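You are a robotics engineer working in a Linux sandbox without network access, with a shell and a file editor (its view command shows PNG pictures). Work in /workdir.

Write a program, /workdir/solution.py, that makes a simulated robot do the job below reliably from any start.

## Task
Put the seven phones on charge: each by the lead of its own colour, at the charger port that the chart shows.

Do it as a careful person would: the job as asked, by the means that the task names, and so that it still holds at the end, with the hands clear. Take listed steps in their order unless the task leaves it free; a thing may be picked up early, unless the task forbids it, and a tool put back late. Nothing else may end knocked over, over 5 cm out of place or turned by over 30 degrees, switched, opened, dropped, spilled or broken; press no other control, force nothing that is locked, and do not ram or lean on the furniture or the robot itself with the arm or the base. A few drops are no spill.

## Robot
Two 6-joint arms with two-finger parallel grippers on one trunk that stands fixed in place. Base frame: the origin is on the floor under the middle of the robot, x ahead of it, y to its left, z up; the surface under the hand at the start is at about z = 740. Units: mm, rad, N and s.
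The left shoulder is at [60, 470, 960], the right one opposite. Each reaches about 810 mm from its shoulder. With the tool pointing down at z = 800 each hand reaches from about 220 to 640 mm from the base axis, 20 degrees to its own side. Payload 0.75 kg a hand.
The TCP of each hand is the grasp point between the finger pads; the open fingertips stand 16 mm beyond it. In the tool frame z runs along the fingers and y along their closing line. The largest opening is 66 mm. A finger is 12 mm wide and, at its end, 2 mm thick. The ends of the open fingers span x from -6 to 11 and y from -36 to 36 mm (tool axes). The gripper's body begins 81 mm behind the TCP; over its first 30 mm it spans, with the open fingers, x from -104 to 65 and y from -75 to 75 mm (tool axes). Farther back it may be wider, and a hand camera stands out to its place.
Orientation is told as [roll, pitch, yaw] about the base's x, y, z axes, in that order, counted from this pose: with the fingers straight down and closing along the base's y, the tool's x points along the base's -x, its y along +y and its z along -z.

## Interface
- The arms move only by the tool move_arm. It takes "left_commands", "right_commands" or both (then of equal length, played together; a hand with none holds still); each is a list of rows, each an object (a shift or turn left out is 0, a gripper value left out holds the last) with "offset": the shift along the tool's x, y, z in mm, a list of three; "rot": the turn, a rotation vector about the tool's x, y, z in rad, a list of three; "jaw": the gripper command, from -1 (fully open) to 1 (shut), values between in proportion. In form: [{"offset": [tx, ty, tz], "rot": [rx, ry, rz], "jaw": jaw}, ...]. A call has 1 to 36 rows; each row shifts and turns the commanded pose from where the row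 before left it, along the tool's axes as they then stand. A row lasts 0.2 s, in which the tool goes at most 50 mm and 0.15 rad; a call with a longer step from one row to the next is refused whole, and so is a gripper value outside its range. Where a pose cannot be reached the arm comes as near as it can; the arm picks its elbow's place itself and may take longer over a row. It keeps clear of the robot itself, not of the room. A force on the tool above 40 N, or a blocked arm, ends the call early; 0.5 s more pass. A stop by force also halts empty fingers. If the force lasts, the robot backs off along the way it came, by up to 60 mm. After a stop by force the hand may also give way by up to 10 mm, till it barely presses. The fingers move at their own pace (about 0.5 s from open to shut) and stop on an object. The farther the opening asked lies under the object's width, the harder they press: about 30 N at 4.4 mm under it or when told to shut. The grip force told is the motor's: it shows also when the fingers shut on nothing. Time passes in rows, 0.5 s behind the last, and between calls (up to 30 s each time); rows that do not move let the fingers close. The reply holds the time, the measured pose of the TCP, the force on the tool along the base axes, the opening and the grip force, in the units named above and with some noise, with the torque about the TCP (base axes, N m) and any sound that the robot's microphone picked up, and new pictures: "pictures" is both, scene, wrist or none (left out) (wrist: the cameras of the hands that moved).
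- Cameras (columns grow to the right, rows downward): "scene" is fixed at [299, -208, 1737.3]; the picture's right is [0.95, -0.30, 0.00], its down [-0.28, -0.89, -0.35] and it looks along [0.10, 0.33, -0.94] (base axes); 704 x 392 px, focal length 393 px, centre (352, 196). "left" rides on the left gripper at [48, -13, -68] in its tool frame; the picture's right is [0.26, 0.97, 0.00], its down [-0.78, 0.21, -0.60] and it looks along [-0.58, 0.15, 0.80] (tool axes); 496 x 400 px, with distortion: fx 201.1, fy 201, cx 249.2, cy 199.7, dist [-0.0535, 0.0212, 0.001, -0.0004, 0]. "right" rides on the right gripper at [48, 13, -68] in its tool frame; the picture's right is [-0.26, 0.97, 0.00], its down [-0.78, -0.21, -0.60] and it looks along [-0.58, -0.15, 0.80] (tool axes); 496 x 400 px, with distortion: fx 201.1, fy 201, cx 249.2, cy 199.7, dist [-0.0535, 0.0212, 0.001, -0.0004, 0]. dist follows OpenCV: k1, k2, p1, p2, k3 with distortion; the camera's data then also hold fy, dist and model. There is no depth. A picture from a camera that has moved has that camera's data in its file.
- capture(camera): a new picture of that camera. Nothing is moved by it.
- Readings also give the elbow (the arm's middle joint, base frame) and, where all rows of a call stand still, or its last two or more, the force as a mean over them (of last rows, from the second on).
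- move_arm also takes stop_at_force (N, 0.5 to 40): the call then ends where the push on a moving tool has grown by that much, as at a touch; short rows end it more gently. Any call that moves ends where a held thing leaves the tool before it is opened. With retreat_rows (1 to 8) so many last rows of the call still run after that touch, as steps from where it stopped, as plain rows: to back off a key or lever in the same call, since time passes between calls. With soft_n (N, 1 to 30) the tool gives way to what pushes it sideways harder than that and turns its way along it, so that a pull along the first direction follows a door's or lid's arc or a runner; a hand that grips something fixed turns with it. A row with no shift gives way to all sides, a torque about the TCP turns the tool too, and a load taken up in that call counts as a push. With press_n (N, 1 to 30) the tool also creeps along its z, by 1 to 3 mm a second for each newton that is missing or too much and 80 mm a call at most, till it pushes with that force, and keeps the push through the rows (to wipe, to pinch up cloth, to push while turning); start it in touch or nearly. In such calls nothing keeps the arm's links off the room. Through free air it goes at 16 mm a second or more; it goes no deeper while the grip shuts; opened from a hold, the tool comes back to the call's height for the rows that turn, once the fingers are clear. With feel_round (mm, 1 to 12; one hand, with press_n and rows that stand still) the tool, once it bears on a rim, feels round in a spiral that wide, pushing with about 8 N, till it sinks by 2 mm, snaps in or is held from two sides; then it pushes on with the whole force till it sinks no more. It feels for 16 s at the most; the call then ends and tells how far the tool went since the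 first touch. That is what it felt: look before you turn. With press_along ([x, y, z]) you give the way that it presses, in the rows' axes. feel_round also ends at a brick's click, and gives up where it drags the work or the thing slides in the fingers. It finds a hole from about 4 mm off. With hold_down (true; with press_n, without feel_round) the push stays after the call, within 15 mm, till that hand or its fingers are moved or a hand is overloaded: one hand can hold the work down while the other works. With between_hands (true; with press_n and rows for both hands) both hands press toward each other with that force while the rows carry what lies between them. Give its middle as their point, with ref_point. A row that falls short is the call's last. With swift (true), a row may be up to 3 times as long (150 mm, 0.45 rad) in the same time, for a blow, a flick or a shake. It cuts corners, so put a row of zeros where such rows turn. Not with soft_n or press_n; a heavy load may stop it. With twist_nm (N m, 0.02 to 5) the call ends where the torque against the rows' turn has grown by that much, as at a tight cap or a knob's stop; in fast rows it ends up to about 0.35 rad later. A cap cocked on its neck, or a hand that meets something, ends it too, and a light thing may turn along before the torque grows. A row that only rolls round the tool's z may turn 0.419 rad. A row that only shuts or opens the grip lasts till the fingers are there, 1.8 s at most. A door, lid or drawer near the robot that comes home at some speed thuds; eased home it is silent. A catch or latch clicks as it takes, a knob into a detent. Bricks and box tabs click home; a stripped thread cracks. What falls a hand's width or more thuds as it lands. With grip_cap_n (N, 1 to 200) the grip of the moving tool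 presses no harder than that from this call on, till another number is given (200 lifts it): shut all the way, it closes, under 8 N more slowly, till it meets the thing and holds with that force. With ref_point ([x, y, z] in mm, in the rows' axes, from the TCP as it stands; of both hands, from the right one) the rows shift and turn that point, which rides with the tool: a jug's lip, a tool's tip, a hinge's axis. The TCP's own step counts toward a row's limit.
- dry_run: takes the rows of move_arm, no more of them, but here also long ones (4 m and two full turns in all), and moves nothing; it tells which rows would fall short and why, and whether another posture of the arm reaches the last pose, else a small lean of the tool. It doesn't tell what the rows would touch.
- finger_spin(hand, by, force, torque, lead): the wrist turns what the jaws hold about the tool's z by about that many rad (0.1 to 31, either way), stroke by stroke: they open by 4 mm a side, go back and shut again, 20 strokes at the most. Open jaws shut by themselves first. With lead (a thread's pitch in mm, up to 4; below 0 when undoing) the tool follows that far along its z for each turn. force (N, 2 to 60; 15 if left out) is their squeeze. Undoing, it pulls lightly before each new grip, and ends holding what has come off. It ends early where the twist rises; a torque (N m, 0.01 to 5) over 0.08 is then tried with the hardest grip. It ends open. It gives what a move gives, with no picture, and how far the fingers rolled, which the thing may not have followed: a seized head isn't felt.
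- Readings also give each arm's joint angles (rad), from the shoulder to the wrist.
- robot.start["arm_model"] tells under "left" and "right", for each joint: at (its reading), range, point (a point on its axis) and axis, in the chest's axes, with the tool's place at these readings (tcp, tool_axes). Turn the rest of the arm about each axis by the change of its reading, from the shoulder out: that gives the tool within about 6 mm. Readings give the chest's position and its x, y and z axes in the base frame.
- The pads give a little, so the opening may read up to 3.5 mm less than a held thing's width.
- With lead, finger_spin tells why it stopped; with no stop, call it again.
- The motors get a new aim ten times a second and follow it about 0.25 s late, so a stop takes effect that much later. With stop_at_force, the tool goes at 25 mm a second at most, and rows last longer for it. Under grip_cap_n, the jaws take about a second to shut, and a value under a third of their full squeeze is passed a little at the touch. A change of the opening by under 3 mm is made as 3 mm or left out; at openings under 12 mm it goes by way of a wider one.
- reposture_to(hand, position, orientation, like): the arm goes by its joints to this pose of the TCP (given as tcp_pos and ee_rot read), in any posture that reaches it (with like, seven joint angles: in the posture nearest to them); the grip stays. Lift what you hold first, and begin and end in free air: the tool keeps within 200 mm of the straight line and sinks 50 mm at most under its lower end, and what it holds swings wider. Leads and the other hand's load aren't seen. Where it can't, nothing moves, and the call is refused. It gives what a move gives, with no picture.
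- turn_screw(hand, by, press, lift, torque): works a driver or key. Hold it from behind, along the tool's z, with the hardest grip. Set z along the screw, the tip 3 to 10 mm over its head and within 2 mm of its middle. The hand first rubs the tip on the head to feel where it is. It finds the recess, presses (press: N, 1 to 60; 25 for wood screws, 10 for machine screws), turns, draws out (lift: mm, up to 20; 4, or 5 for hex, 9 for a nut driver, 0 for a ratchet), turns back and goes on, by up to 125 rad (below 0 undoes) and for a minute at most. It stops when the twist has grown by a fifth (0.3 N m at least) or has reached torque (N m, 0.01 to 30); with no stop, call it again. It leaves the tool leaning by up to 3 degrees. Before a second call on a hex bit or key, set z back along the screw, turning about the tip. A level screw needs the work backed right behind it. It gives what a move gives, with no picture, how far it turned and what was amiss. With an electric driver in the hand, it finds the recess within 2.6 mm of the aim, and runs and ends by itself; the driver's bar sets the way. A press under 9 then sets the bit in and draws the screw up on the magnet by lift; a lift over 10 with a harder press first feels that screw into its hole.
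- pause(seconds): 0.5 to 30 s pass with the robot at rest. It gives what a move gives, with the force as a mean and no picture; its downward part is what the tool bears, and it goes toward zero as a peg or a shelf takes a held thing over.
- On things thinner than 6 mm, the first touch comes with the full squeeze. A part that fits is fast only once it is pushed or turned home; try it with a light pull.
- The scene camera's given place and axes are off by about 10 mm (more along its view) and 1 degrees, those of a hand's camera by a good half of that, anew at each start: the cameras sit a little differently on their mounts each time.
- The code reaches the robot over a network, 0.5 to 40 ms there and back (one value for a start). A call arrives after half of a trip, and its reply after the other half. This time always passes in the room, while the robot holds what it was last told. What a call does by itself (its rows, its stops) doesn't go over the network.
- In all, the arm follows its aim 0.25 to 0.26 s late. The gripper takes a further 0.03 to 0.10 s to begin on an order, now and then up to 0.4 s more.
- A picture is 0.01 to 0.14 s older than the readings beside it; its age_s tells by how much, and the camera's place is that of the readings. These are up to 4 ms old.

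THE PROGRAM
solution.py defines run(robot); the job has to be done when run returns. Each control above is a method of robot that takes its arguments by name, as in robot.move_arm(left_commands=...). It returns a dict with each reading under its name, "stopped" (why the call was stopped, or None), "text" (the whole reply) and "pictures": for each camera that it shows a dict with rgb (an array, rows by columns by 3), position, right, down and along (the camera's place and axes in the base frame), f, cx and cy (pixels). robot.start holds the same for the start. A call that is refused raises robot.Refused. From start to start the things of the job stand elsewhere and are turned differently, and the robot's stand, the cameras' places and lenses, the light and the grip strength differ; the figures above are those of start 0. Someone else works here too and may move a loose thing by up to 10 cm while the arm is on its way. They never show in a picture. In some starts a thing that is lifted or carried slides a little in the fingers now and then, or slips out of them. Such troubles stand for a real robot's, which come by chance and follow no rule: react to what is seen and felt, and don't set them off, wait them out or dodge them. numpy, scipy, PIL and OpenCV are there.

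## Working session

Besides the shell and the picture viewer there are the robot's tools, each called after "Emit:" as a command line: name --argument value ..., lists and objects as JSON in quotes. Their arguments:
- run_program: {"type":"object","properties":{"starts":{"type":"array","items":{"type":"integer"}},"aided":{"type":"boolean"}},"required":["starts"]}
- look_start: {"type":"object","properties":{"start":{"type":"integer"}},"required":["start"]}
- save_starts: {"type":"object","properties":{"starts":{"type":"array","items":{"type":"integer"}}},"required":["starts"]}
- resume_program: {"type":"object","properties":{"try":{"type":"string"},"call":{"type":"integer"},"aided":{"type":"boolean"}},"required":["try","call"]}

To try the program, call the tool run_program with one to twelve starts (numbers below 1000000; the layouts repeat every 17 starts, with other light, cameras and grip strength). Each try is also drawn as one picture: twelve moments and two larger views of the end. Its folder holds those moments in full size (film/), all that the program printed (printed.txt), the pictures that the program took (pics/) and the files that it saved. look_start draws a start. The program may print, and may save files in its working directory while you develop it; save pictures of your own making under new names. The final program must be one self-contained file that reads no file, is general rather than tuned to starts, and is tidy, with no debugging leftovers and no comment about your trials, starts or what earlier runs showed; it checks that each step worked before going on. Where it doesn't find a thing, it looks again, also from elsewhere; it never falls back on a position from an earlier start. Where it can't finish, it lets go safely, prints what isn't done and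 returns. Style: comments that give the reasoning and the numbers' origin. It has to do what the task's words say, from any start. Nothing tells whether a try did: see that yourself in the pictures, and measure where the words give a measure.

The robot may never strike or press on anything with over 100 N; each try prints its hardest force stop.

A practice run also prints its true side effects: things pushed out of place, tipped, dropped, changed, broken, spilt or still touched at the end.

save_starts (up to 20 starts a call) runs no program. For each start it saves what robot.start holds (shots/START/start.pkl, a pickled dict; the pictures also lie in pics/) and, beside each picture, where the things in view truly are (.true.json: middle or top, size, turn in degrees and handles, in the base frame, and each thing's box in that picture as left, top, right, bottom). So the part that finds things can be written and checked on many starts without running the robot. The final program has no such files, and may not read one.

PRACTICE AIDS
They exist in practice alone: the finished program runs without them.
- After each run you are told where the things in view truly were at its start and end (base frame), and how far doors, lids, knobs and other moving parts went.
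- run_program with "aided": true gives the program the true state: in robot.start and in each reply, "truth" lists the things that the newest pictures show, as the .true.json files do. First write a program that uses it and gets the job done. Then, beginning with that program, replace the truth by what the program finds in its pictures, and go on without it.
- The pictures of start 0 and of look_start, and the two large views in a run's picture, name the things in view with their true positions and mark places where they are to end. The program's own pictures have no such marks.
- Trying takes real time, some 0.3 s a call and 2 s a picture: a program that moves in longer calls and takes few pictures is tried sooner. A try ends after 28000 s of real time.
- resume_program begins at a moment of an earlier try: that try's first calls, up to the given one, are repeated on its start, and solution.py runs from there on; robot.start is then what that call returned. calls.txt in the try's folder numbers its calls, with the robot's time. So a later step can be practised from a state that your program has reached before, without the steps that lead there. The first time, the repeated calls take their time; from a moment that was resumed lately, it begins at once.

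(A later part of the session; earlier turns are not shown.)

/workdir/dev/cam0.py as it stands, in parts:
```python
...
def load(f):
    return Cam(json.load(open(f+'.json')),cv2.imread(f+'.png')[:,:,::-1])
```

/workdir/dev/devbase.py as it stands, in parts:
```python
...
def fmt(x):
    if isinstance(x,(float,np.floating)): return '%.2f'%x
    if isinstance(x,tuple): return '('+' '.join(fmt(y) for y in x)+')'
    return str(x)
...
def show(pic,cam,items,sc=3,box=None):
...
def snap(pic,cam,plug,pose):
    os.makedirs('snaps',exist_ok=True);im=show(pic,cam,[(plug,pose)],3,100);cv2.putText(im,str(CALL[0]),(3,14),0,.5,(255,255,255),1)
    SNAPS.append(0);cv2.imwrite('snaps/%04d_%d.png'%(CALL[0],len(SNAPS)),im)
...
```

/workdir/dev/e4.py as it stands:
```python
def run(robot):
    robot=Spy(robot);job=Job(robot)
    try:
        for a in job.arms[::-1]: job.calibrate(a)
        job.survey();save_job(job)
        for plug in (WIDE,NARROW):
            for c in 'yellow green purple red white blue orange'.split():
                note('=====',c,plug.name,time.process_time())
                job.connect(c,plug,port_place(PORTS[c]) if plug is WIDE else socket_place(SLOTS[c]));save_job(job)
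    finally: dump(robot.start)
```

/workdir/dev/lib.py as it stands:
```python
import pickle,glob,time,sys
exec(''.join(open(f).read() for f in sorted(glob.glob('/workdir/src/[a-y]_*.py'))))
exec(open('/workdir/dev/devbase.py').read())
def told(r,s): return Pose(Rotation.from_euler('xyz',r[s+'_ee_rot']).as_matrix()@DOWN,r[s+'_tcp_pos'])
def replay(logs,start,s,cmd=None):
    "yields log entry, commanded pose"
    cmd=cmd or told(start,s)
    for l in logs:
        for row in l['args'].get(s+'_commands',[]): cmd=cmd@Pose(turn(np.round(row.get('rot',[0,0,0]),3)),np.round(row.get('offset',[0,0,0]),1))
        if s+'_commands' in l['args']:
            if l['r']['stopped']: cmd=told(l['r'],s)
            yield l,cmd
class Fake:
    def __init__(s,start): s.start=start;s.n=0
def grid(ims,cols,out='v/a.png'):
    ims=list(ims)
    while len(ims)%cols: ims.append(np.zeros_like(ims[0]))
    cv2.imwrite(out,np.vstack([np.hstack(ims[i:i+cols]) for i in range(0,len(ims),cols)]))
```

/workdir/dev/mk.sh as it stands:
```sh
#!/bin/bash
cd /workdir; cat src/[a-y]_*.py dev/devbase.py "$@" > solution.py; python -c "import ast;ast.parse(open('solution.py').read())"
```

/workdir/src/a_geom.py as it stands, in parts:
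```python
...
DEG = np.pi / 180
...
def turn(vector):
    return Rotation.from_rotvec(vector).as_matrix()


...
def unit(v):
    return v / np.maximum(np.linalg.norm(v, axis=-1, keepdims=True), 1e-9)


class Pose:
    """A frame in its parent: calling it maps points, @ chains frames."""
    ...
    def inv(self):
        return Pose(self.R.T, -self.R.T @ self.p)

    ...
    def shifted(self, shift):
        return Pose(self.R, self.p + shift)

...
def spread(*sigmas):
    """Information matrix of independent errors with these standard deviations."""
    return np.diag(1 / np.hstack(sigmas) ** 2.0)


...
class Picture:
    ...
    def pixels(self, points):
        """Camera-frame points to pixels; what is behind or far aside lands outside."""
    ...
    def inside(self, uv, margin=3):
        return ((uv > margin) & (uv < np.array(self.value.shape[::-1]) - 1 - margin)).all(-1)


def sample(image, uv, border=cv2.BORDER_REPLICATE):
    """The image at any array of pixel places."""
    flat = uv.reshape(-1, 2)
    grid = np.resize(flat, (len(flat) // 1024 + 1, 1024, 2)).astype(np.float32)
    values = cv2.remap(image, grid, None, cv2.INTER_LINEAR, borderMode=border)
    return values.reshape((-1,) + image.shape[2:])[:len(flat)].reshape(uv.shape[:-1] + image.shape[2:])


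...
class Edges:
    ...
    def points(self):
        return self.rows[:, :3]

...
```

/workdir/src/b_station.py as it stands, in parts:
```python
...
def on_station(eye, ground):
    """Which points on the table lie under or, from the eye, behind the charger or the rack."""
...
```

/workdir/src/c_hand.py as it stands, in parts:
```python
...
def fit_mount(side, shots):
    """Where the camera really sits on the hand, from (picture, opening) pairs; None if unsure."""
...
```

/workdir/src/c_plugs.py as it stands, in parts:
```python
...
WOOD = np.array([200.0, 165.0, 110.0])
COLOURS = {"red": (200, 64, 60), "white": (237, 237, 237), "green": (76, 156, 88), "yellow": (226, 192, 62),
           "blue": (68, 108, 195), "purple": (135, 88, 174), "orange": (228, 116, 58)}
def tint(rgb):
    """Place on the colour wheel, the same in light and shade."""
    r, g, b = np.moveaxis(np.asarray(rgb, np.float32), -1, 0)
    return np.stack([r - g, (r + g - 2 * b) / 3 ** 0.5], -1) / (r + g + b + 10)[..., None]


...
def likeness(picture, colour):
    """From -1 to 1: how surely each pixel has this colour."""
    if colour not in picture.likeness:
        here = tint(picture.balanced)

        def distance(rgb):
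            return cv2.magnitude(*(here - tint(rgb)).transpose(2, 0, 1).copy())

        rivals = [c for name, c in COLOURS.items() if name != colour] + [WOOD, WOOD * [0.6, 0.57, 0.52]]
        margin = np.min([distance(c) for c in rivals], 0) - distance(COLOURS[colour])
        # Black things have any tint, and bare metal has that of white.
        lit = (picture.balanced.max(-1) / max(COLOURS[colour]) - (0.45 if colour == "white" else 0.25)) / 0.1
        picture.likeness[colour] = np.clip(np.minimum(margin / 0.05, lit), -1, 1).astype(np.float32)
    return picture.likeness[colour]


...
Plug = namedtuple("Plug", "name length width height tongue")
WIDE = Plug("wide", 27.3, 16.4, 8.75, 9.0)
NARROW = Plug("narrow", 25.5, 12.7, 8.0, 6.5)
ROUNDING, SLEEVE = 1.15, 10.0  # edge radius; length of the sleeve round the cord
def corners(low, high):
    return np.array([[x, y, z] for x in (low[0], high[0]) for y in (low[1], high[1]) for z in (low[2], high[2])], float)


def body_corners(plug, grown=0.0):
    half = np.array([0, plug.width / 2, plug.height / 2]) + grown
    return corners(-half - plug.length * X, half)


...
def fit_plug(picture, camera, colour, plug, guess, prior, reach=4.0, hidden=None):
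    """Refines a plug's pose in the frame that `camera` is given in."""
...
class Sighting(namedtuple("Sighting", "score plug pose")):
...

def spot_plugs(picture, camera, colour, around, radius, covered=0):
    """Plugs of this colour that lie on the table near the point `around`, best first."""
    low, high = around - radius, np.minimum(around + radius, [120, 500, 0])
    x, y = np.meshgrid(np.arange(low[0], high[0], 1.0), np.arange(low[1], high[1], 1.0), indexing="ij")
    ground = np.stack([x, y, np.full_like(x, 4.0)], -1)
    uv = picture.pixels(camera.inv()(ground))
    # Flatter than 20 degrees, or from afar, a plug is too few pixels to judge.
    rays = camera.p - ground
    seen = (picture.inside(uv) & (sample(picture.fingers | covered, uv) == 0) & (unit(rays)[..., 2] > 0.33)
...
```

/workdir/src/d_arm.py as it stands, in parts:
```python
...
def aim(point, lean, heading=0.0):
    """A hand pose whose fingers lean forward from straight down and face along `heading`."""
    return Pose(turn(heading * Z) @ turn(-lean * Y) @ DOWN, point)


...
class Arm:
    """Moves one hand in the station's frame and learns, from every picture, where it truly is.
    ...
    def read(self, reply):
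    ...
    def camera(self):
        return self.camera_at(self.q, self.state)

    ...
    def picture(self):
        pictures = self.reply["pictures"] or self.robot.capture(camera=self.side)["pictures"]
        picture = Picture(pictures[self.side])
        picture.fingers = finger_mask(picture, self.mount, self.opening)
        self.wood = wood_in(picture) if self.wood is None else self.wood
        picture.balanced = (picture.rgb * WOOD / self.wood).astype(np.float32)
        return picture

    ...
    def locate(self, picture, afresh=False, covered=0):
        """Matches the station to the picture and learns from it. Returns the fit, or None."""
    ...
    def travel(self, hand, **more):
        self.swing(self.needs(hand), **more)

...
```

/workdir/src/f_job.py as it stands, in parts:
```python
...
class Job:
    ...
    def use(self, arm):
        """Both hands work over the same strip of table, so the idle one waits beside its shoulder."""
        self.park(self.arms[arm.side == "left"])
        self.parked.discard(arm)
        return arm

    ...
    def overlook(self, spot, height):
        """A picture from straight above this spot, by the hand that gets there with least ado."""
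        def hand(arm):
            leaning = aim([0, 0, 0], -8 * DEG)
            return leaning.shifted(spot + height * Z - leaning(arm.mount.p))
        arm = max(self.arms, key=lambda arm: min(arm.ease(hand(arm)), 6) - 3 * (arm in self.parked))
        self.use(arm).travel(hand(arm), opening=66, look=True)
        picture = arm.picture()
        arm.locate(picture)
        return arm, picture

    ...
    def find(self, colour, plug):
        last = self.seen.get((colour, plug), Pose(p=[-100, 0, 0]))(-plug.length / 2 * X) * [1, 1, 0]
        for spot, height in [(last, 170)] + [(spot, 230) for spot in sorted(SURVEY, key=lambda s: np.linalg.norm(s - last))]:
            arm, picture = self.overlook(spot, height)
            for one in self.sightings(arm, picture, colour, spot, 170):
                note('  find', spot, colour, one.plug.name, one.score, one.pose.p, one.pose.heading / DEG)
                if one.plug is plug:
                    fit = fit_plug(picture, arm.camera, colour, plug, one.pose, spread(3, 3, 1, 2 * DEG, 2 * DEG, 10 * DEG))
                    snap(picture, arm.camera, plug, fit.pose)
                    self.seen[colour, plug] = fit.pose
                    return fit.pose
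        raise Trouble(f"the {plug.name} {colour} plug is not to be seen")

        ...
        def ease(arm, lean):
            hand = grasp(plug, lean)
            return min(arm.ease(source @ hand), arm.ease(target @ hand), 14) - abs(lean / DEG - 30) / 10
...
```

View /workdir/v/a.png

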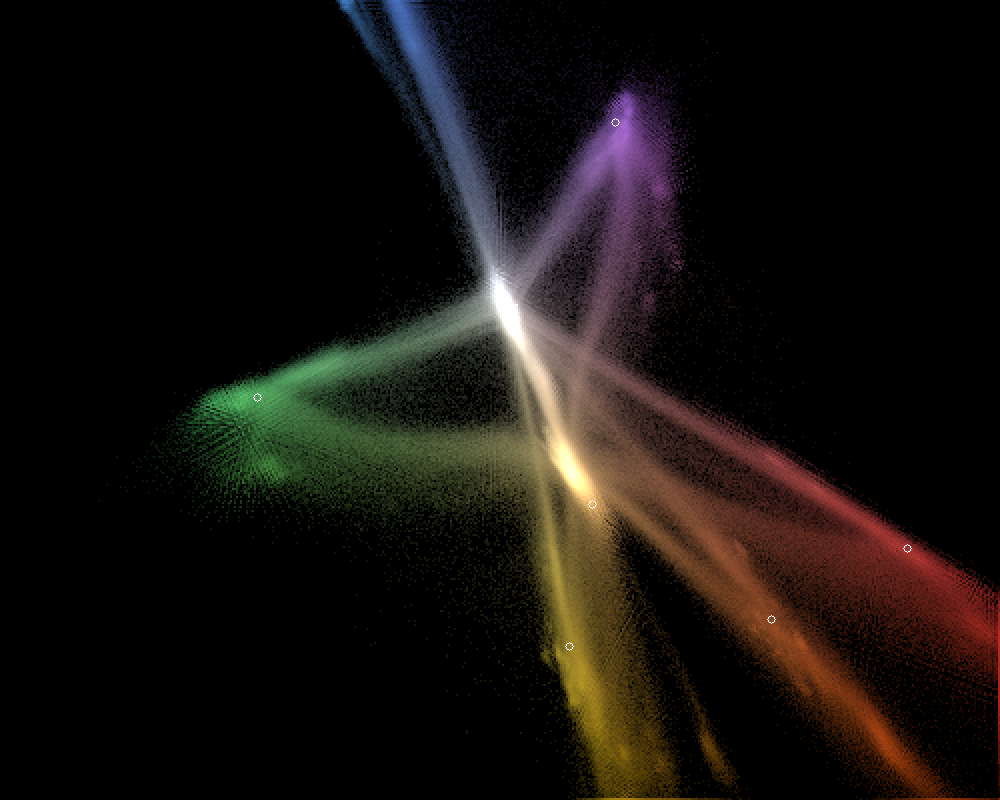

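```bash
cd /workdir; python - <<'E'
s=open('src/c_plugs.py').read()
old=s[s.index('        def distance(rgb):'):s.index("        # Black things have any tint")]
new='''        # Sheen pales a colour and shade deepens it, so each is a stretch of a ray on the wheel.
        def distance(rgb, palest=0.72, deepest=1.5):
            ray = tint(rgb)
            depth = np.clip(here @ ray / (ray @ ray + 1e-6), palest, deepest)
            return np.hypot(here[..., 0] - depth * ray[0], here[..., 1] - depth * ray[1])

        rivals = [distance(rgb) for name, rgb in COLOURS.items() if name != colour] + [distance(WOOD, 0.85, 1.2)]
        margin = np.min(rivals, 0) - distance(COLOURS[colour])
'''
s=s.replace(old,new)
open('src/c_plugs.py','w').write(s)
s=open('src/f_job.py').read()
old=s[s.index('        def hand(arm):\n            leaning'):s.index("        picture = arm.picture()\n        arm.locate(picture)\n        return arm, picture")]
new='''        def view(arm, slant):
            # With the fingers 8 degrees back from the line of sight, they hide nothing near the spot.
            hand = aim([0, 0, 0], (slant - 8) * DEG)
            hand = hand.shifted(spot + height * (turn(-slant * DEG * Y) @ Z) - hand(arm.mount.p))
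            return min(arm.ease(hand), 8) - 3 * (arm in self.parked) - slant / 8, arm, hand

        _, arm, hand = max((view(arm, slant) for arm in self.arms for slant in (0, 10, 20, 30, 40)), key=lambda v: v[0])
        self.use(arm).travel(hand, opening=66, look=True)
'''
s=s.replace(old,new)
open('src/f_job.py','w').write(s)
E
dev/mk.sh dev/e4.py
```

```text
(no output)
```

Emit:
run_program --starts '[8]' --aided true

```text
start 8: the program crashed; ended at 87 s after 33 calls; force stops 0; side effects: none; picture: runs/016_start8/film.png
truly, at the start (base frame, mm): red lead middle [250.0, 216.0, 742.0]; wide red plug middle [326.0, 295.0, 744.0], turned -56.0 degrees; narrow red plug middle [350.0, 256.0, 744.0], turned -56.0 degrees; white lead middle [345.0, 347.0, 742.0]; wide white plug middle [452.0, 372.0, 744.0], turned -89.0 degrees; narrow white plug middle [451.0, 326.0, 744.0], turned -89.0 degrees; green lead middle [278.0, 82.0, 742.0]; wide green plug middle [380.0, 123.0, 744.0], turned -80.0 degrees; narrow green plug middle [385.0, 78.0, 744.0], turned -80.0 degrees; yellow lead middle [357.0, 119.0, 743.0]; wide yellow plug middle [463.0, 148.0, 744.0], turned -88.0 degrees; narrow yellow plug middle [463.0, 102.0, 744.0], turned -88.0 degrees; blue lead middle [284.0, -134.0, 742.0]; wide blue plug middle [382.0, -85.0, 744.0], turned -76.0 degrees; narrow blue plug middle [391.0, -130.0, 744.0], turned -76.0 degrees; purple lead middle [288.0, -60.0, 742.0]
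truly, at the end (base frame, mm): red lead middle [250.0, 216.0, 742.0]; white lead middle [345.0, 347.0, 742.0]; wide white plug middle [452.0, 372.0, 744.0], turned -89.0 degrees; narrow white plug middle [451.0, 326.0, 744.0], turned -89.0 degrees; green lead middle [278.0, 82.0, 742.0]; wide green plug middle [380.0, 123.0, 744.0], turned -80.0 degrees; narrow green plug middle [385.0, 78.0, 744.0], turned -80.0 degrees; yellow lead middle [357.0, 119.0, 743.0]; wide yellow plug middle [463.0, 148.0, 744.0], turned -88.0 degrees; narrow yellow plug middle [463.0, 102.0, 744.0], turned -88.0 degrees; blue lead middle [284.0, -134.0, 742.0]; wide blue plug middle [382.0, -85.0, 744.0], turned -76.0 degrees; narrow blue plug middle [391.0, -130.0, 744.0], turned -76.0 degrees; purple lead middle [288.0, -60.0, 742.0]; wide purple plug middle [369.0, 15.0, 744.0], turned -59.0 degrees; narrow purple plug middle [391.0, -26.0, 744.0], turned -59.0 degrees
Traceback (most recent call last):
  File "solution.py", line 1147, in run
    job.connect(c,plug,port_place(PORTS[c]) if plug is WIDE else socket_place(SLOTS[c]));save_job(job)
    ~~~~~~~~~~~^^^^^^^^^^^^^^^^^^^^^^^^^^^^^^^^^^^^^^^^^^^^^^^^^^^^^^^^^^^^^^^^^^^^^^^^^
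  File "solution.py", line 1074, in connect
    hold = self.pick(arm, colour, plug, pose, lean)
  File "solution.py", line 1044, in pick
    raise Trouble(f"the {plug.name} {colour} plug is not where it was seen")
<run_path>.Trouble: the wide yellow plug is not where it was seen
```

```bash
cd /workdir; cat > dev/snaps.py <<'E'
import sys,glob,cv2,numpy as np
run=glob.glob(f'/workdir/runs/{sys.argv[1]}*')[0] if '_' not in sys.argv[1] else '/workdir/runs/'+sys.argv[1]
a,b=(int(sys.argv[2]),int(sys.argv[3])) if len(sys.argv)>3 else (0,9999)
ims=[cv2.imread(f) for f in sorted(glob.glob(run+'/snaps/*.png')) if a<=int(f.split('/')[-1][:4])<=b]
cols=int(sys.argv[4]) if len(sys.argv)>4 else 6
while len(ims)%cols: ims.append(np.zeros_like(ims[0]))
cv2.imwrite('/workdir/v/a.png',np.vstack([np.hstack(ims[i:i+cols]) for i in range(0,len(ims),cols)]))
E
python dev/snaps.py 016 0 999 3; sed -n '15,$p' runs/016_start8/notes.txt | cut -c1-150
```

```text
#21   seen [-50. 330.   0.] white narrow 0.90 [-49.25 236.     4.  ] -0.00
#21   seen [-50. 330.   0.] white wide 0.89 [-48.35 282.     4.38] -0.00
#22   seen [-180.  330.    0.] red wide 0.81 [-175.18  209.82    4.38] 30.00
#22   seen [-180.  330.    0.] white wide 0.91 [-47.35 282.     4.38] -0.00
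#23   seen [-180.  110.    0.] red wide 0.82 [-175.18  209.82    4.38] 30.00
#23   seen [-180.  110.    0.] red narrow 0.80 [-150.96  170.38    4.  ] 30.00
#23   seen [-180.  110.    0.] white narrow 0.85 [-47.25 237.     4.  ] -0.00
#23   seen [-180.  110.    0.] green narrow 0.66 [-122.44  -11.79    4.  ] 10.00
#23   seen [-180.  110.    0.] green wide 0.64 [-121.56   35.37    4.38] 10.00
#23   seen [-180.  110.    0.] yellow wide 0.81 [-37.35  58.     4.38] -0.00
#24   seen [-50. 110.   0.] white narrow 0.87 [-49.25 236.     4.  ] -0.00
#24   seen [-50. 110.   0.] yellow narrow 0.90 [-37.25  12.     4.  ] -0.00
#24   seen [-50. 110.   0.] yellow wide 0.85 [-38.35  58.     4.38] -0.00
#25   seen [ -50. -110.    0.] green wide 0.81 [-119.56   36.37    4.38] 10.00
#25   seen [ -50. -110.    0.] green narrow 0.80 [-114.44   -9.79    4.  ] 10.00
#25   seen [ -50. -110.    0.] yellow wide 0.85 [-36.35  12.     4.38] -0.00
#25   seen [ -50. -110.    0.] yellow narrow 0.62 [-36.25  55.     4.  ] -0.00
#26   seen [-180. -110.    0.] green narrow 0.90 [-114.44   -9.79    4.  ] 10.00
#26   seen [-180. -110.    0.] yellow wide 0.82 [-35.35  13.     4.38] -0.00
#26   seen [-180. -110.    0.] purple narrow 0.90 [-109.96 -110.62    4.  ] 30.00
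#26   seen [-180. -110.    0.] purple wide 0.87 [-132.18  -70.17    4.38] 30.00
#28   seen [-180. -330.    0.] blue narrow 0.83 [-110.02 -215.64    4.  ] 20.00
#28   seen [-180. -330.    0.] blue wide 0.81 [-117.56 -173.63    4.38] 10.00
#28   seen [-180. -330.    0.] blue wide 0.55 [-156.46 -494.77    4.38] -140.00
#28   seen [-180. -330.    0.] orange wide 0.83 [ -58.35 -334.      4.38] -0.00
#29   seen [ -50. -330.    0.] orange wide 0.83 [ -58.35 -333.      4.38] -0.00
#29   seen [ -50. -330.    0.] orange wide 0.77 [ -60.35 -287.      4.38] -0.00
#29 ===== yellow wide 9.43
#31   find [-50.  12.   0.] yellow wide 0.89 [-36.35  12.     4.38] -0.00
#31 plan 14.00 left 30.00
#33   aim 0.20 16 [ 0.22 -0.04 -0.65  0.14  3.62  0.63] [-37.76  12.66   3.79]
```

View /workdir/v/a.png

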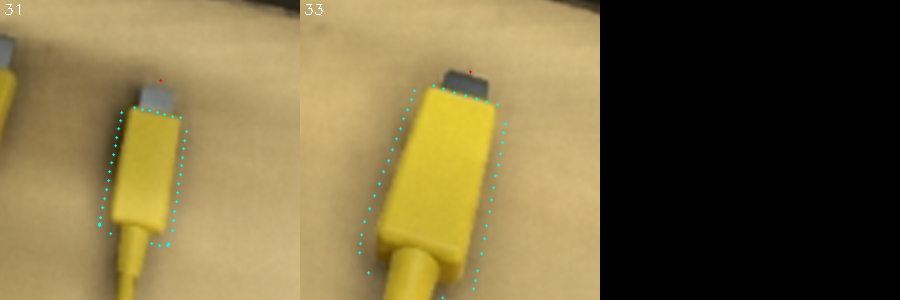

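```bash
cd /workdir; python - <<'E'
s=open('src/c_plugs.py').read()
old=s[s.index('def spot_plugs'):]
new='''def match_body(patch, colour, slant):
    """Score and pose of a plug's middle in a top view of likeness, 1 px to the mm, about its centre."""
    plug = Plug("either", *(np.add(WIDE[1:], NARROW[1:]) / 2))
    matches = []
    for heading in np.arange(0, 360, 10) * DEG:
        pose = Pose(turn(heading * Z)) @ Pose(p=plug.length / 2 * X)

        def shape(points):
            flat = pose(points)[:, :2] - points[:, 2:] * slant
            hull = cv2.convexHull(np.round(8 * (flat[:, ::-1] + 45)).astype(np.int32))
            return cv2.fillConvexPoly(np.zeros((91, 91), np.uint8), hull, 1, shift=3) > 0

        body, rim = shape(body_corners(plug, -1.0)), shape(body_corners(plug, 3.0))
        # The cord tells the back from the front.
        cord = shape(corners([-plug.length - SLEEVE - 5, -1, -1], [-plug.length, 1, 1])) & ~body
        rim &= ~shape(body_corners(plug, 1.0)) & ~shape(corners([-plug.length - SLEEVE, -4, -3], [0, 4, 3]))
        if colour == "white":
            rim &= ~shape(corners([0, -6, -2], [plug.tongue, 6, 2]))
        kernel = 0.45 * body / body.sum() - 0.4 * rim / rim.sum() + 0.15 * cord / max(cord.sum(), 1)
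        score = cv2.matchTemplate(patch, kernel.astype(np.float32), cv2.TM_CCORR)
        i, j = np.unravel_index(np.argmax(score), score.shape)
        matches.append((float(score[i, j]), Pose(pose.R, [i - 15, j - 15, 0])))
    return max(matches, key=lambda match: match[0])


def spot_plugs(picture, camera, colour, around, radius, covered=0):
    """Plugs of this colour that lie on the table near the point `around`, best first."""
    low = around - radius
    x, y = np.mgrid[:2 * radius, :2 * radius]
    ground = np.stack([x + low[0], y + low[1], np.full(x.shape, 4.0)], -1)
    uv = picture.pixels(camera.inv()(ground))
    # Flatter than 20 degrees, or from afar, a plug is too few pixels to judge.
    rays = camera.p - ground
    seen = (picture.inside(uv) & (sample(picture.fingers | covered, uv) == 0) & (unit(rays)[..., 2] > 0.33)
            & (np.linalg.norm(rays, axis=-1) < 380) & ~on_station(camera.p, ground))
    like = np.pad(sample(likeness(picture, colour), uv) * seen, 70)
    # Cords are 4 mm thick and vanish under this opening; bodies do not.
    lumps = cv2.morphologyEx((like > 0).astype(np.uint8), cv2.MORPH_OPEN, cv2.getStructuringElement(2, (9, 9)))
    sightings = []
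    for _ in range(8):
        if not lumps.any():
            break
        i, j = np.unravel_index(np.argmax(cv2.blur(lumps.astype(np.float32), (15, 15)) * lumps), lumps.shape)
        middle = np.array([low[0] + i - 70, low[1] + j - 70, 4.0])
        ray = camera.p - middle
        score, match = match_body(like[i - 60:i + 61, j - 60:j + 61], colour, ray[:2] / ray[2])
        cv2.circle(lumps, (int(j), int(i)), 12, 0, -1)
        cv2.circle(lumps, (int(j + match.p[1]), int(i + match.p[0])), 20, 0, -1)
        if score > 0.55:
            # Colour bleeds too much to tell the two kinds apart; their edges do it.
            fits = {plug: fit_plug(picture, camera, colour, plug, match.shifted(middle) @ Pose(p=plug.length / 2 * X),
                                   spread(3, 3, 1, 3 * DEG, 3 * DEG, 10 * DEG)) for plug in (WIDE, NARROW)}
            plug = max(fits, key=lambda kind: fits[kind].share)
            DBG.append((score,[round(f.share,2) for f in fits.values()],len(fits[plug].seated)))
            sightings.append(Sighting((score + fits[plug].share) / 2, plug, fits[plug].pose))
    # One body also matches, less well, when it is taken the wrong way round or half off.
    sightings.sort(key=lambda sighting: -sighting.score)
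    return [one for k, one in enumerate(sightings) if one.score > 0.55
            and all(np.linalg.norm(one.middle - better.middle) > 14 for better in sightings[:k])]
'''
s=s.replace(old,new)
open('src/c_plugs.py','w').write(s)
s=open('src/f_job.py').read()
s=s.replace('''                    fit = fit_plug(picture, arm.camera, colour, plug, one.pose, spread(3, 3, 1, 2 * DEG, 2 * DEG, 10 * DEG))
                    snap(picture, arm.camera, plug, fit.pose)
                    self.seen[colour, plug] = fit.pose
                    return fit.pose
''','''                    snap(picture, arm.camera, plug, one.pose)
                    self.seen[colour, plug] = one.pose
                    return one.pose
''')
open('src/f_job.py','w').write(s)
E
sed -i 's/^LOG=\[\];/DBG=[];LOG=[];/' dev/devbase.py
cat >> dev/lib.py <<'E'
def note(*a): print(*[fmt(x) for x in a])
def views(run,upto=9999):
    "replays the calibration of a Job run; yields (call, arm, picture, log entry)"
    start,logs=pickle.load(open(glob.glob(f'/workdir/runs/{run}*')[0]+'/log.pkl','rb'))
    arms={s:Arm(Fake(start),s) for s in('left','right')};sh={s:[] for s in arms}
    for l in logs:
        if l['n']>upto: break
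        for s,a in arms.items():
            if s+'_commands' not in l['args']: continue
            a.read(l['r'])
            if s not in l['r']['pictures']: continue
            p=a.picture();sh[s].append((p,a.opening))
            if len(sh[s])==2: a.mount=fit_mount(s,sh[s])
            if len(sh[s])>2: a.locate(p,len(sh[s])==3);yield l['n'],a,p,l
E
cat > dev/t12.py <<'E'
exec(open('/workdir/dev/lib.py').read())
ims=[]
for n,a,p,l in views('016'):
    if 21<=n<=31:
        for c in COLOURS:
            DBG.clear()
            for one in spot_plugs(p,a.camera,c,a.camera.p*[1,1,0]+[30,0,0],170):
                note(n,c,one.plug.name,one.score,one.pose.p,one.pose.heading/DEG);ims.append(show(p,a.camera,[(one.plug,one.pose)],4,50))
            if DBG: print('      ',DBG)
grid(ims,8)
E
python dev/t12.py
```

```text
21 white wide 0.96 [-47.74 281.76   4.4 ] 0.48
21 white narrow 0.86 [-49.04 236.5    3.83] 1.58
       [(0.9766005277633667, [0.94, 0.56], 77), (0.8178133964538574, [0.38, 0.91], 62), (0.928083598613739, [0.44, 0.47], 32)]
22 red wide 0.84 [-177.54  209.55    3.66] 37.33
       [(0.8914331197738647, [0.79, 0.62], 64)]
22 white wide 0.86 [-47.34 281.51   3.54] 0.85
       [(0.9923684597015381, [0.72, 0.35], 59), (0.9193971157073975, [0.67, 0.31], 54)]
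23 red wide 0.96 [-175.92  210.75    4.06] 33.84
23 red narrow 0.89 [-152.05  171.37    4.02] 34.30
       [(0.9235594272613525, [0.99, 0.57], 81), (0.7724058032035828, [0.6, 1.0], 68)]
23 white wide 0.64 [-46.4  239.02   4.39] 14.01
       [(0.8180721998214722, [0.46, 0.21], 37)]
23 green wide 0.85 [-121.26   35.09    4.26] 9.69
23 green narrow 0.65 [-120.57  -11.23    3.9 ] 11.85
       [(0.7116520404815674, [0.98, 0.56], 48), (0.5637500286102295, [0.28, 0.73], 32)]
23 yellow wide 0.82 [-37.07  58.06   4.14] 1.27
       [(0.964293897151947, [0.68, 0.37], 55), (0.7297720909118652, [0.68, 0.31], 55)]
24 white narrow 0.92 [-49.58 236.44   3.87] 0.85
       [(0.8629316687583923, [0.57, 0.97], 65)]
24 yellow narrow 0.85 [-37.39  13.02   3.75] 3.22
24 yellow narrow 0.69 [-38.56  57.23   4.23] 2.63
       [(0.9474557638168335, [0.39, 0.43], 29), (0.8802542686462402, [0.51, 0.82], 56)]
25 green wide 0.89 [-120.95   35.47    4.54] 10.10
25 green narrow 0.84 [-115.22  -10.47    4.47] 9.72
       [(0.902416467666626, [0.88, 0.85], 71), (0.6859440207481384, [0.52, 1.0], 68)]
25 yellow narrow 0.95 [-37.6   12.94   4.18] 1.12
25 yellow wide 0.79 [-37.82  58.91   4.52] 1.32
       [(0.9535580277442932, [0.31, 0.96], 65), (0.6365143060684204, [0.95, 0.52], 77), (0.7792636156082153, [0.21, 0.96], 65)]
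26 green narrow 0.92 [-115.05  -10.3     4.05] 8.95
26 green wide 0.80 [-121.09   36.11    4.21] 10.11
       [(0.59256511926651, [1.0, 0.96], 31), (0.8317426443099976, [0.49, 1.0], 68)]
26 yellow narrow 0.94 [-37.1   12.73   4.05] -0.08
       [(0.9307966828346252, [0.12, 0.96], 65), (0.7392193078994751, [0.12, 0.96], 65)]
26 purple wide 0.96 [-132.98  -69.65    4.25] 31.32
26 purple narrow 0.91 [-111.1  -110.47    4.02] 30.81
       [(0.9872421026229858, [0.94, 0.33], 76), (0.8295539617538452, [0.36, 1.0], 68)]
28 blue wide 0.92 [-119.12 -172.39    4.19] 14.33
28 blue narrow 0.89 [-109.54 -217.38    3.8 ] 14.22
       [(0.6257692575454712, [0.28, 0.25], 22), (0.8464249968528748, [1.0, 0.54], 81), (0.7770126461982727, [0.48, 1.0], 68), (0.6442983746528625, [0.28, 0.26], 22), (0.5543391704559326, [0.3, 0.33], 22)]
28 orange narrow 0.94 [ -59.01 -333.14    3.94] 2.52
       [(0.9399260878562927, [0.6, 0.94], 64)]
       [(0.6376052498817444, [0.18, 0.29], 20), (0.6425079107284546, [0.14, 0.15], 10), (0.6313379406929016, [0.14, 0.13], 11), (0.6410732269287109, [0.12, 0.13], 9)]
29 orange narrow 0.92 [ -58.74 -333.07    3.85] 3.49
29 orange wide 0.79 [ -60.16 -286.16    4.28] 4.81
       [(0.9027133584022522, [0.68, 0.51], 56), (0.9416799545288086, [0.27, 0.9], 61)]
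31 yellow wide 0.98 [-37.72  58.92   4.2 ] 2.38
31 yellow narrow 0.93 [-37.31  12.84   3.5 ] 2.92
       [(0.954946756362915, [1.0, 0.49], 81), (0.9727850556373596, [0.35, 0.9], 61)]
```

View /workdir/v/a.png

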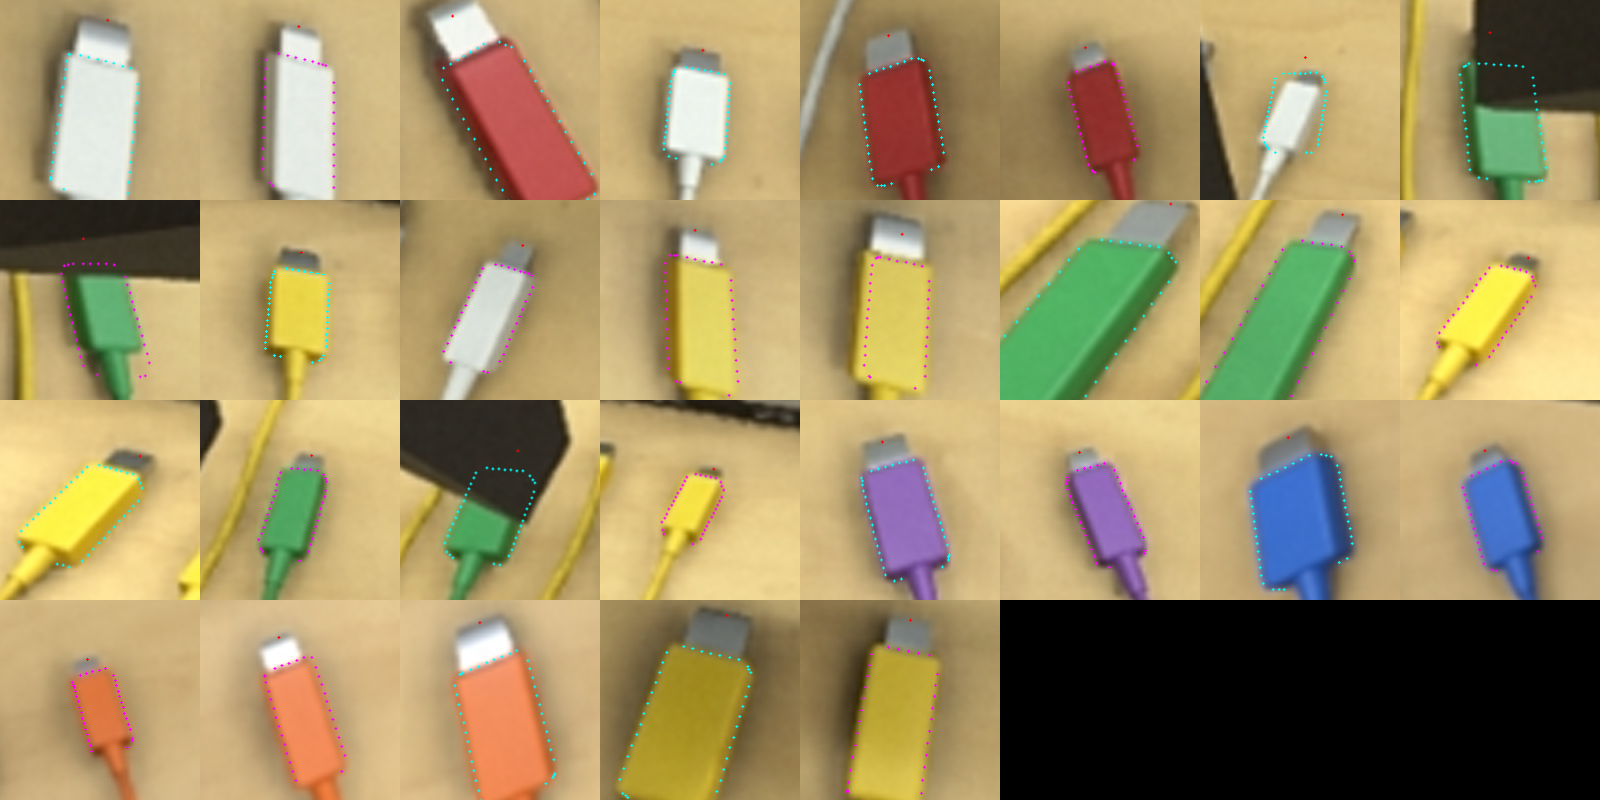

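```bash
cd /workdir; dev/mk.sh dev/e4.py
```

```text
(no output)
```

Emit:
run_program --starts '[8]' --aided true

```text
start 8: the program crashed; ended at 441 s after 246 calls; force stops 0; side effects: ch blue lead a is still touched; ch purple lead is still touched; picture: runs/017_start8/film.png
truly, at the start (base frame, mm): red lead middle [250.0, 216.0, 742.0]; wide red plug middle [326.0, 295.0, 744.0], turned -56.0 degrees; narrow red plug middle [350.0, 256.0, 744.0], turned -56.0 degrees; white lead middle [345.0, 347.0, 742.0]; wide white plug middle [452.0, 372.0, 744.0], turned -89.0 degrees; narrow white plug middle [451.0, 326.0, 744.0], turned -89.0 degrees; green lead middle [278.0, 82.0, 742.0]; wide green plug middle [380.0, 123.0, 744.0], turned -80.0 degrees; narrow green plug middle [385.0, 78.0, 744.0], turned -80.0 degrees; yellow lead middle [357.0, 119.0, 743.0]; wide yellow plug middle [463.0, 148.0, 744.0], turned -88.0 degrees; narrow yellow plug middle [463.0, 102.0, 744.0], turned -88.0 degrees; blue lead middle [284.0, -134.0, 742.0]; wide blue plug middle [382.0, -85.0, 744.0], turned -76.0 degrees; narrow blue plug middle [391.0, -130.0, 744.0], turned -76.0 degrees; purple lead middle [288.0, -60.0, 742.0]
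truly, at the end (base frame, mm): red lead middle [391.0, 161.0, 746.0]; wide red plug middle [500.0, 182.0, 760.0], turned -90.0 degrees; narrow red plug middle [364.0, 262.0, 744.0], turned 19.0 degrees; white lead middle [378.0, 262.0, 755.0]; wide white plug middle [500.0, 228.0, 759.0], turned -90.0 degrees; narrow white plug middle [453.0, 319.0, 748.0], turned -69.0 degrees; green lead middle [412.0, 4.0, 745.0]; wide green plug middle [500.0, 44.0, 760.0], turned -90.0 degrees; narrow green plug middle [484.0, 62.0, 744.0], turned -28.0 degrees; yellow lead middle [407.0, 76.0, 748.0]; wide yellow plug middle [500.0, 136.0, 760.0], turned -90.0 degrees; narrow yellow plug middle [497.0, 104.0, 744.0], turned -40.0 degrees; blue lead middle [338.0, 19.0, 747.0]; wide blue plug middle [450.0, 91.0, 762.0], turned -91.0 degrees; narrow blue plug middle [395.0, -116.0, 744.0], turned -147.0 degrees; purple lead middle [442.0, 36.0, 764.0]
Traceback (most recent call last):
  File "solution.py", line 1157, in run
    job.connect(c,plug,port_place(PORTS[c]) if plug is WIDE else socket_place(SLOTS[c]));save_job(job)
    ~~~~~~~~~~~^^^^^^^^^^^^^^^^^^^^^^^^^^^^^^^^^^^^^^^^^^^^^^^^^^^^^^^^^^^^^^^^^^^^^^^^^
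  File "solution.py", line 1083, in connect
    return self.connect(colour, plug, mouth)
           ~~~~~~~~~~~~^^^^^^^^^^^^^^^^^^^^^
  File "solution.py", line 1087, in connect
    hold.line_up(mouth)
    ~~~~~~~~~~~~^^^^^^^
  File "solution.py", line 900, in line_up
    self.measure()
    ~~~~~~~~~~~~^^
  File "solution.py", line 886, in measure
    raise Trouble("the plug cannot be made out between the fingers")
<run_path>.Trouble: the plug cannot be made out between the fingers
```

```bash
cd /workdir; python dev/snaps.py 017 150 999 6; grep -v "seen\|cal\|gap\|down\|feel" runs/017_start8/notes.txt | cut -c1-130 | sed -n '5,200p' | awk '!/push/ || /push (2|6|10|14|18|22|26|30)\./'
```

```text
#29 ===== yellow wide 9.18
#31   find [-50.54  57.5    0.  ] yellow wide 0.86 [-37.85  58.87   3.91] 2.80
#31 plan 14.00 left 30.00
#33   aim 0.98 79 [-0.39 -0.26  1.51 -0.87  2.95 -0.27] [-38.24  58.61   5.42]
#34   aim 0.99 80 [-1.08 -0.2   0.68  0.12  0.28 -0.04] [-39.32  58.41   6.09]
#38   grip 15.80 27.80 [-0.5   0.38  0.89 -0.09 -0.6   0.54]
#42 measure 0.94 50 [ 0.45 -0.06 -1.01  0.16 -1.55 -0.39]
#42 locate (1.00 69 [ 0.18  0.14 -0.06 -0.    0.06  0.  ])
#43 locate (0.97 70 [ 0.19  0.01  0.14 -0.03  0.03 -0.  ])
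#53   push 2.00 [ 0.26 -0.9   0.05] [-10.3   4.8   4.3] ([493.0, 135.0, 760.0] -90.00 90)
#55   push 6.00 [ 1.19 -0.9  -0.1 ] [-15.3   7.8   5. ] ([494.0, 135.0, 760.0] -90.00 90)
#57   push 10.00 [ 2.8  -0.68  0.21] [-17.7   6.5   3.5] ([495.0, 136.0, 760.0] -90.00 90)
#59   push 14.00 [ 4.32 -0.96 -0.32] [-20.2   5.    4.3] ([497.0, 136.0, 760.0] -90.00 90)
#61   push 18.00 [ 8.18 -0.74 -0.61] [-31.9  10.2   5.5] ([501.0, 136.0, 760.0] -90.00 90)
#62   relaxed [ 7.79 -0.28 -0.2 ] [-4.6  0.   6.3] ([500.0, 136.0, 760.0] -90.00 90)
#66 RESULT yellow wide 0.90 [-0.68 -0.04 -0.14 -0.04  2.38  0.27] ([500.0, 136.0, 760.0] -90.00 90)
#66 ===== green wide 10.54
#67   find [-134.47   32.85    0.  ] green wide 0.94 [-120.81   35.      4.99] 9.27
#67 plan 14.00 left 30.00
#69   aim 0.99 80 [-0.68 -0.08  0.47 -0.47 -2.38  0.17] [-121.49   34.92    5.46]
#70   aim 1.00 81 [-0.22 -0.16 -0.51  0.57  0.94  0.1 ] [-121.71   34.76    4.95]
#74   grip 15.80 28.00 [-0.19  0.32  1.49  0.07 -0.77 -0.05]
#78 measure 0.98 54 [-0.43 -0.08  1.59 -0.02 -4.86 -0.03]
#78 locate (0.98 59 [ 0.01 -0.08 -0.41 -0.11  0.09  0.03])
#79 locate (0.91 85 [ 0.5   0.2  -0.3   0.03 -0.   -0.17])
#90   push 2.00 [ 0.91 -0.76  0.31] [-5.6  1.8  2.8] ([494.0, 44.0, 760.0] -90.00 91)
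#92   push 6.00 [ 3.01 -0.75  0.33] [-12.4   6.9   2.5] ([496.0, 44.0, 760.0] -90.00 91)
#94   push 10.00 [ 7.92 -0.44  0.02] [-19.4   9.5   2.3] ([500.0, 44.0, 760.0] -90.00 91)
#96   push 14.00 [ 8.06 -0.56 -0.42] [-24.3   9.6   6.8] ([500.0, 44.0, 760.0] -90.00 90)
#98   relaxed [ 7.68 -0.31  0.14] [-0.9 -4.3  7.6] ([500.0, 44.0, 760.0] -90.00 91)
#102 RESULT green wide 0.99 [-0.69 -0.08 -0.    0.16  1.98 -0.71] ([500.0, 44.0, 760.0] -90.00 90)
#102 ===== purple wide 12.19
#103   find [-144.83  -76.73    0.  ] purple wide 0.99 [-133.11  -69.99    4.72] 30.62
#103 plan 14.00 right 30.00
#106   aim 0.93 75 [-0.27 -0.15  0.37 -0.81 -1.5   0.09] [-133.38  -70.15    5.09]
#107   aim 0.89 72 [-0.08  0.21  0.54  1.45 -1.93  0.5 ] [-133.46  -69.94    5.63]
#111   grip 16.30 27.80 [ 3.28 -1.39  0.95  0.55 -0.68 -0.51]
#115 measure 0.74 39 [ 1.62  0.08 -0.22 -0.42  1.47  0.37]
#115 locate (0.81 99 [-0.23  0.01  0.14 -0.02  0.02  0.05])
#116 locate (0.76 103 [-0.27 -0.18 -0.24 -0.03  0.02  0.01])
#126   push 2.00 [-0.39  0.55 -0.26] [-6.3 -2.7  2.3] None
#128   push 6.00 [ 1.22  0.6  -0.45] [-15.6  -1.1   1.7] None
#130   push 10.00 [ 2.31  1.08 -0.82] [-17.2  -8.5   1.5] None
#132   push 14.00 [ 3.19  0.9  -0.67] [-23.6 -10.5   2.3] None
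#134   push 18.00 [ 8.11  0.65 -1.5 ] [-30.6 -11.7   4.6] None
#135   relaxed [ 7.68  0.64 -1.84] [-0.1  2.1  2.8] None
#139 RESULT purple wide 0.78 [-0.66 -0.03  0.83 -0.93  0.78  1.46] None
#139 ===== red wide 14.02
#141   find [-187.2   202.96    0.  ] red narrow 0.87 [-151.73  170.95    4.25] 33.18
#141   find [-187.2   202.96    0.  ] red wide 0.87 [-175.53  209.95    4.56] 32.82
#141 plan 14.00 left 30.00
#143   aim 1.00 81 [-1.17  0.23  0.28  1.05 -1.33  0.88] [-176.69  210.18    4.84]
#144   aim 1.00 81 [ 0.03 -0.1  -0.36 -0.25  0.36 -0.02] [-176.67  210.08    4.47]
#148   grip 15.80 27.90 [-3.58  4.22  0.96  0.72 -0.76  0.28]
#152 measure 0.94 49 [-0.71  0.16  0.56  0.29  0.49  0.88]
#152 locate (0.94 60 [ 0.18  0.23  0.35  0.1  -0.03  0.01])
#153 locate (0.87 54 [ 0.61  0.11  0.37  0.1  -0.08  0.05])
#163   push 2.00 [ 0.28 -0.63 -0.38] [-7.6  1.5  4.8] ([493.0, 181.0, 760.0] -90.00 91)
#165   push 6.00 [ 1.67 -0.29 -0.11] [-13.3   3.7   3.7] ([495.0, 182.0, 760.0] -90.00 91)
#167   push 10.00 [ 1.97 -0.37 -0.27] [-18.6   6.4   3.8] ([495.0, 182.0, 760.0] -90.00 90)
#169   push 14.00 [ 5.24 -0.49 -0.55] [-18.3   4.9   1.1] ([498.0, 182.0, 760.0] -90.00 90)
#171   push 18.00 [ 7.79 -0.41 -0.57] [-28.4   6.5   4.5] ([500.0, 182.0, 760.0] -90.00 90)
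#173   push 22.00 [ 8.07 -0.59 -1.02] [-36.1   9.3   6.4] ([501.0, 182.0, 760.0] -90.00 90)
#174   relaxed [ 7.86 -0.15 -0.33] [-5.4 -0.3  7.9] ([500.0, 182.0, 760.0] -90.00 91)
#178 RESULT red wide 0.90 [-0.61  0.06  0.63 -0.04  1.41 -0.18] ([500.0, 182.0, 760.0] -90.00 91)
#178 ===== white wide 15.60
#179   find [-61.43 281.7    0.  ] white wide 0.95 [-48.21 282.07   4.17] 0.79
#179 plan 11.43 left 15.00
#181   aim 0.87 71 [-0.92 -0.04  0.93 -0.32  5.04  0.32] [-49.12 282.03   5.1 ]
#182   aim 1.00 81 [-1.09 -0.    0.44  0.18 -1.26  0.18] [-50.22 282.03   5.53]
#186   grip 15.80 27.80 [-0.35  2.   -0.09 -0.16 -0.38 -0.05]
#190 measure 0.83 43 [ 1.75  0.06 -1.77  0.18  0.94  0.84]
#190 locate (0.93 65 [ 0.44  0.4   0.33 -0.02 -0.06  0.08])
#191 locate (0.90 65 [ 0.51  0.02  0.11 -0.03 -0.03  0.02])
#202   push 2.00 [ 1.14  0.09 -1.08] [-7.2  1.8  1.1] ([493.0, 228.0, 759.0] -91.00 93)
#204   push 6.00 [ 2.32  0.06 -1.09] [-10.7   1.6   0.2] ([494.0, 228.0, 759.0] -91.00 93)
#206   push 10.00 [ 3.06 -0.21 -1.11] [-15.1   1.7   0. ] ([495.0, 228.0, 759.0] -91.00 93)
#208   push 14.00 [ 4.36 -0.03 -1.47] [-23.1   4.8  -1. ] ([496.0, 228.0, 759.0] -91.00 93)
#210   push 18.00 [ 8.68 -0.3  -1.12] [-25.8   4.7  -0.7] ([500.0, 228.0, 759.0] -91.00 93)
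#212   push 22.00 [ 8.88 -0.6  -1.63] [-35.3   5.5   2.2] ([500.0, 228.0, 759.0] -91.00 92)
#213   relaxed [ 8.72 -0.02 -0.96] [-0.7 -1.6  5.4] ([500.0, 228.0, 759.0] -90.00 93)
#217 RESULT white wide 0.82 [-1.09  0.28  0.39 -0.91 -1.35  0.09] ([500.0, 228.0, 759.0] -90.00 93)
#217 ===== blue wide 17.25
#219   find [-131.96 -175.6     0.  ] blue wide 0.89 [-118.55 -172.14    4.53] 14.95
#219 plan -inf left 15.00
#219 relay 14.00 right 30.00
#221   aim 0.86 70 [-0.41  0.05  0.37  0.19  0.83 -0.85] [-118.96 -172.09    4.91]
#222   aim 0.96 78 [-0.82  0.02  0.24 -0.02  0.56 -0.13] [-119.78 -172.07    5.15]
#226   grip 16.60 28.10 [ 1.54 -2.89  0.92  0.61 -0.58 -0.19]
#234   find [-123.65 -100.      0.  ] blue narrow 0.89 [-104.68 -219.26    3.58] -23.41
#234   find [-123.65 -100.      0.  ] blue wide 0.83 [-107.45 -113.06    3.89] -6.26
#234 plan 14.00 left 30.00
#237   aim 0.74 61 [ 0.16 -0.07  0.53 -1.3  -0.71 -0.2 ] [-107.29 -113.13    4.42]
#238   aim 0.78 63 [-0.01  0.06  0.45 -0.41  0.02  0.08] [-107.3  -113.07    4.86]
#242   grip 16.00 27.70 [ 0.29 -1.05  1.96 -0.02 -0.88 -0.24]
#246 measure 0.46 26 [-1.09 -0.07  0.78  0.13  0.29 -0.58]
```

View /workdir/runs/017_start8/film.png

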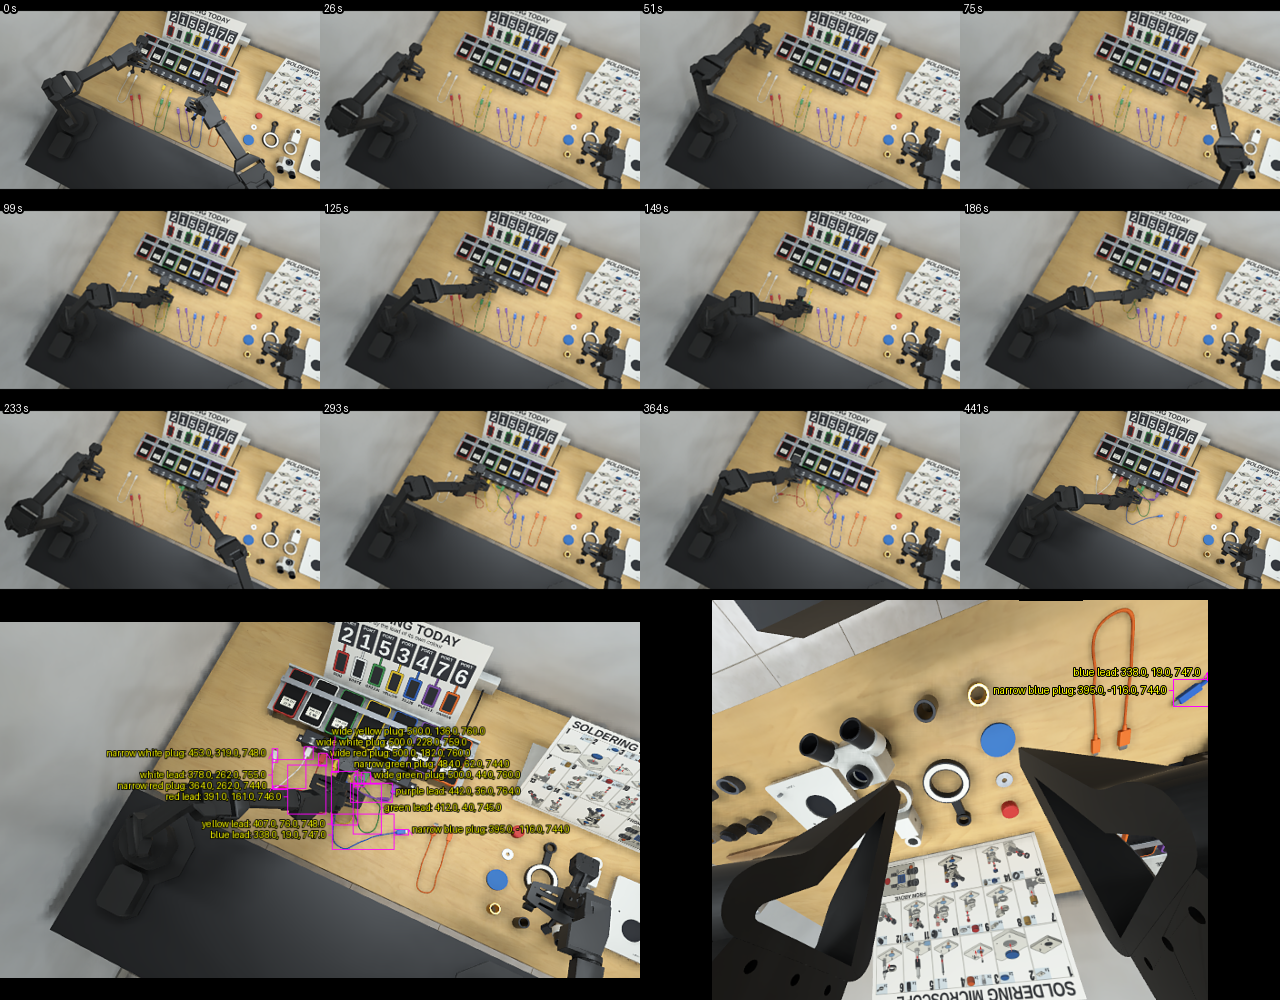

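```bash
cd /workdir; cat > dev/pics.py <<'E'
import sys,glob,cv2,pickle,numpy as np
# run cols scale calls...
run=glob.glob(f'/workdir/runs/{sys.argv[1]}*')[0];cols=int(sys.argv[2]);sc=float(sys.argv[3])
_,logs=pickle.load(open(run+'/log.pkl','rb'));ims=[]
for n in map(int,sys.argv[4:]):
    l=[l for l in logs if l['n']<=n and l['r']['pictures']][-1]
    for k,p in l['r']['pictures'].items():
        im=p['rgb'][:,:,::-1]
        if k!='scene': im=im[::-1,::-1]
        im=cv2.resize(im,(int(496*sc),int(400*sc)),interpolation=cv2.INTER_CUBIC);cv2.putText(im,str(l['n']),(3,16),0,.6,(0,255,255),1);ims.append(im)
while len(ims)%cols: ims.append(np.zeros_like(ims[0]))
cv2.imwrite('/workdir/v/a.png',np.vstack([np.hstack(ims[i:i+cols]) for i in range(0,len(ims),cols)]))
E
python dev/pics.py 017 3 1.3 66 102 139 178 217 234 237 238 246
```

```text
(no output)
```

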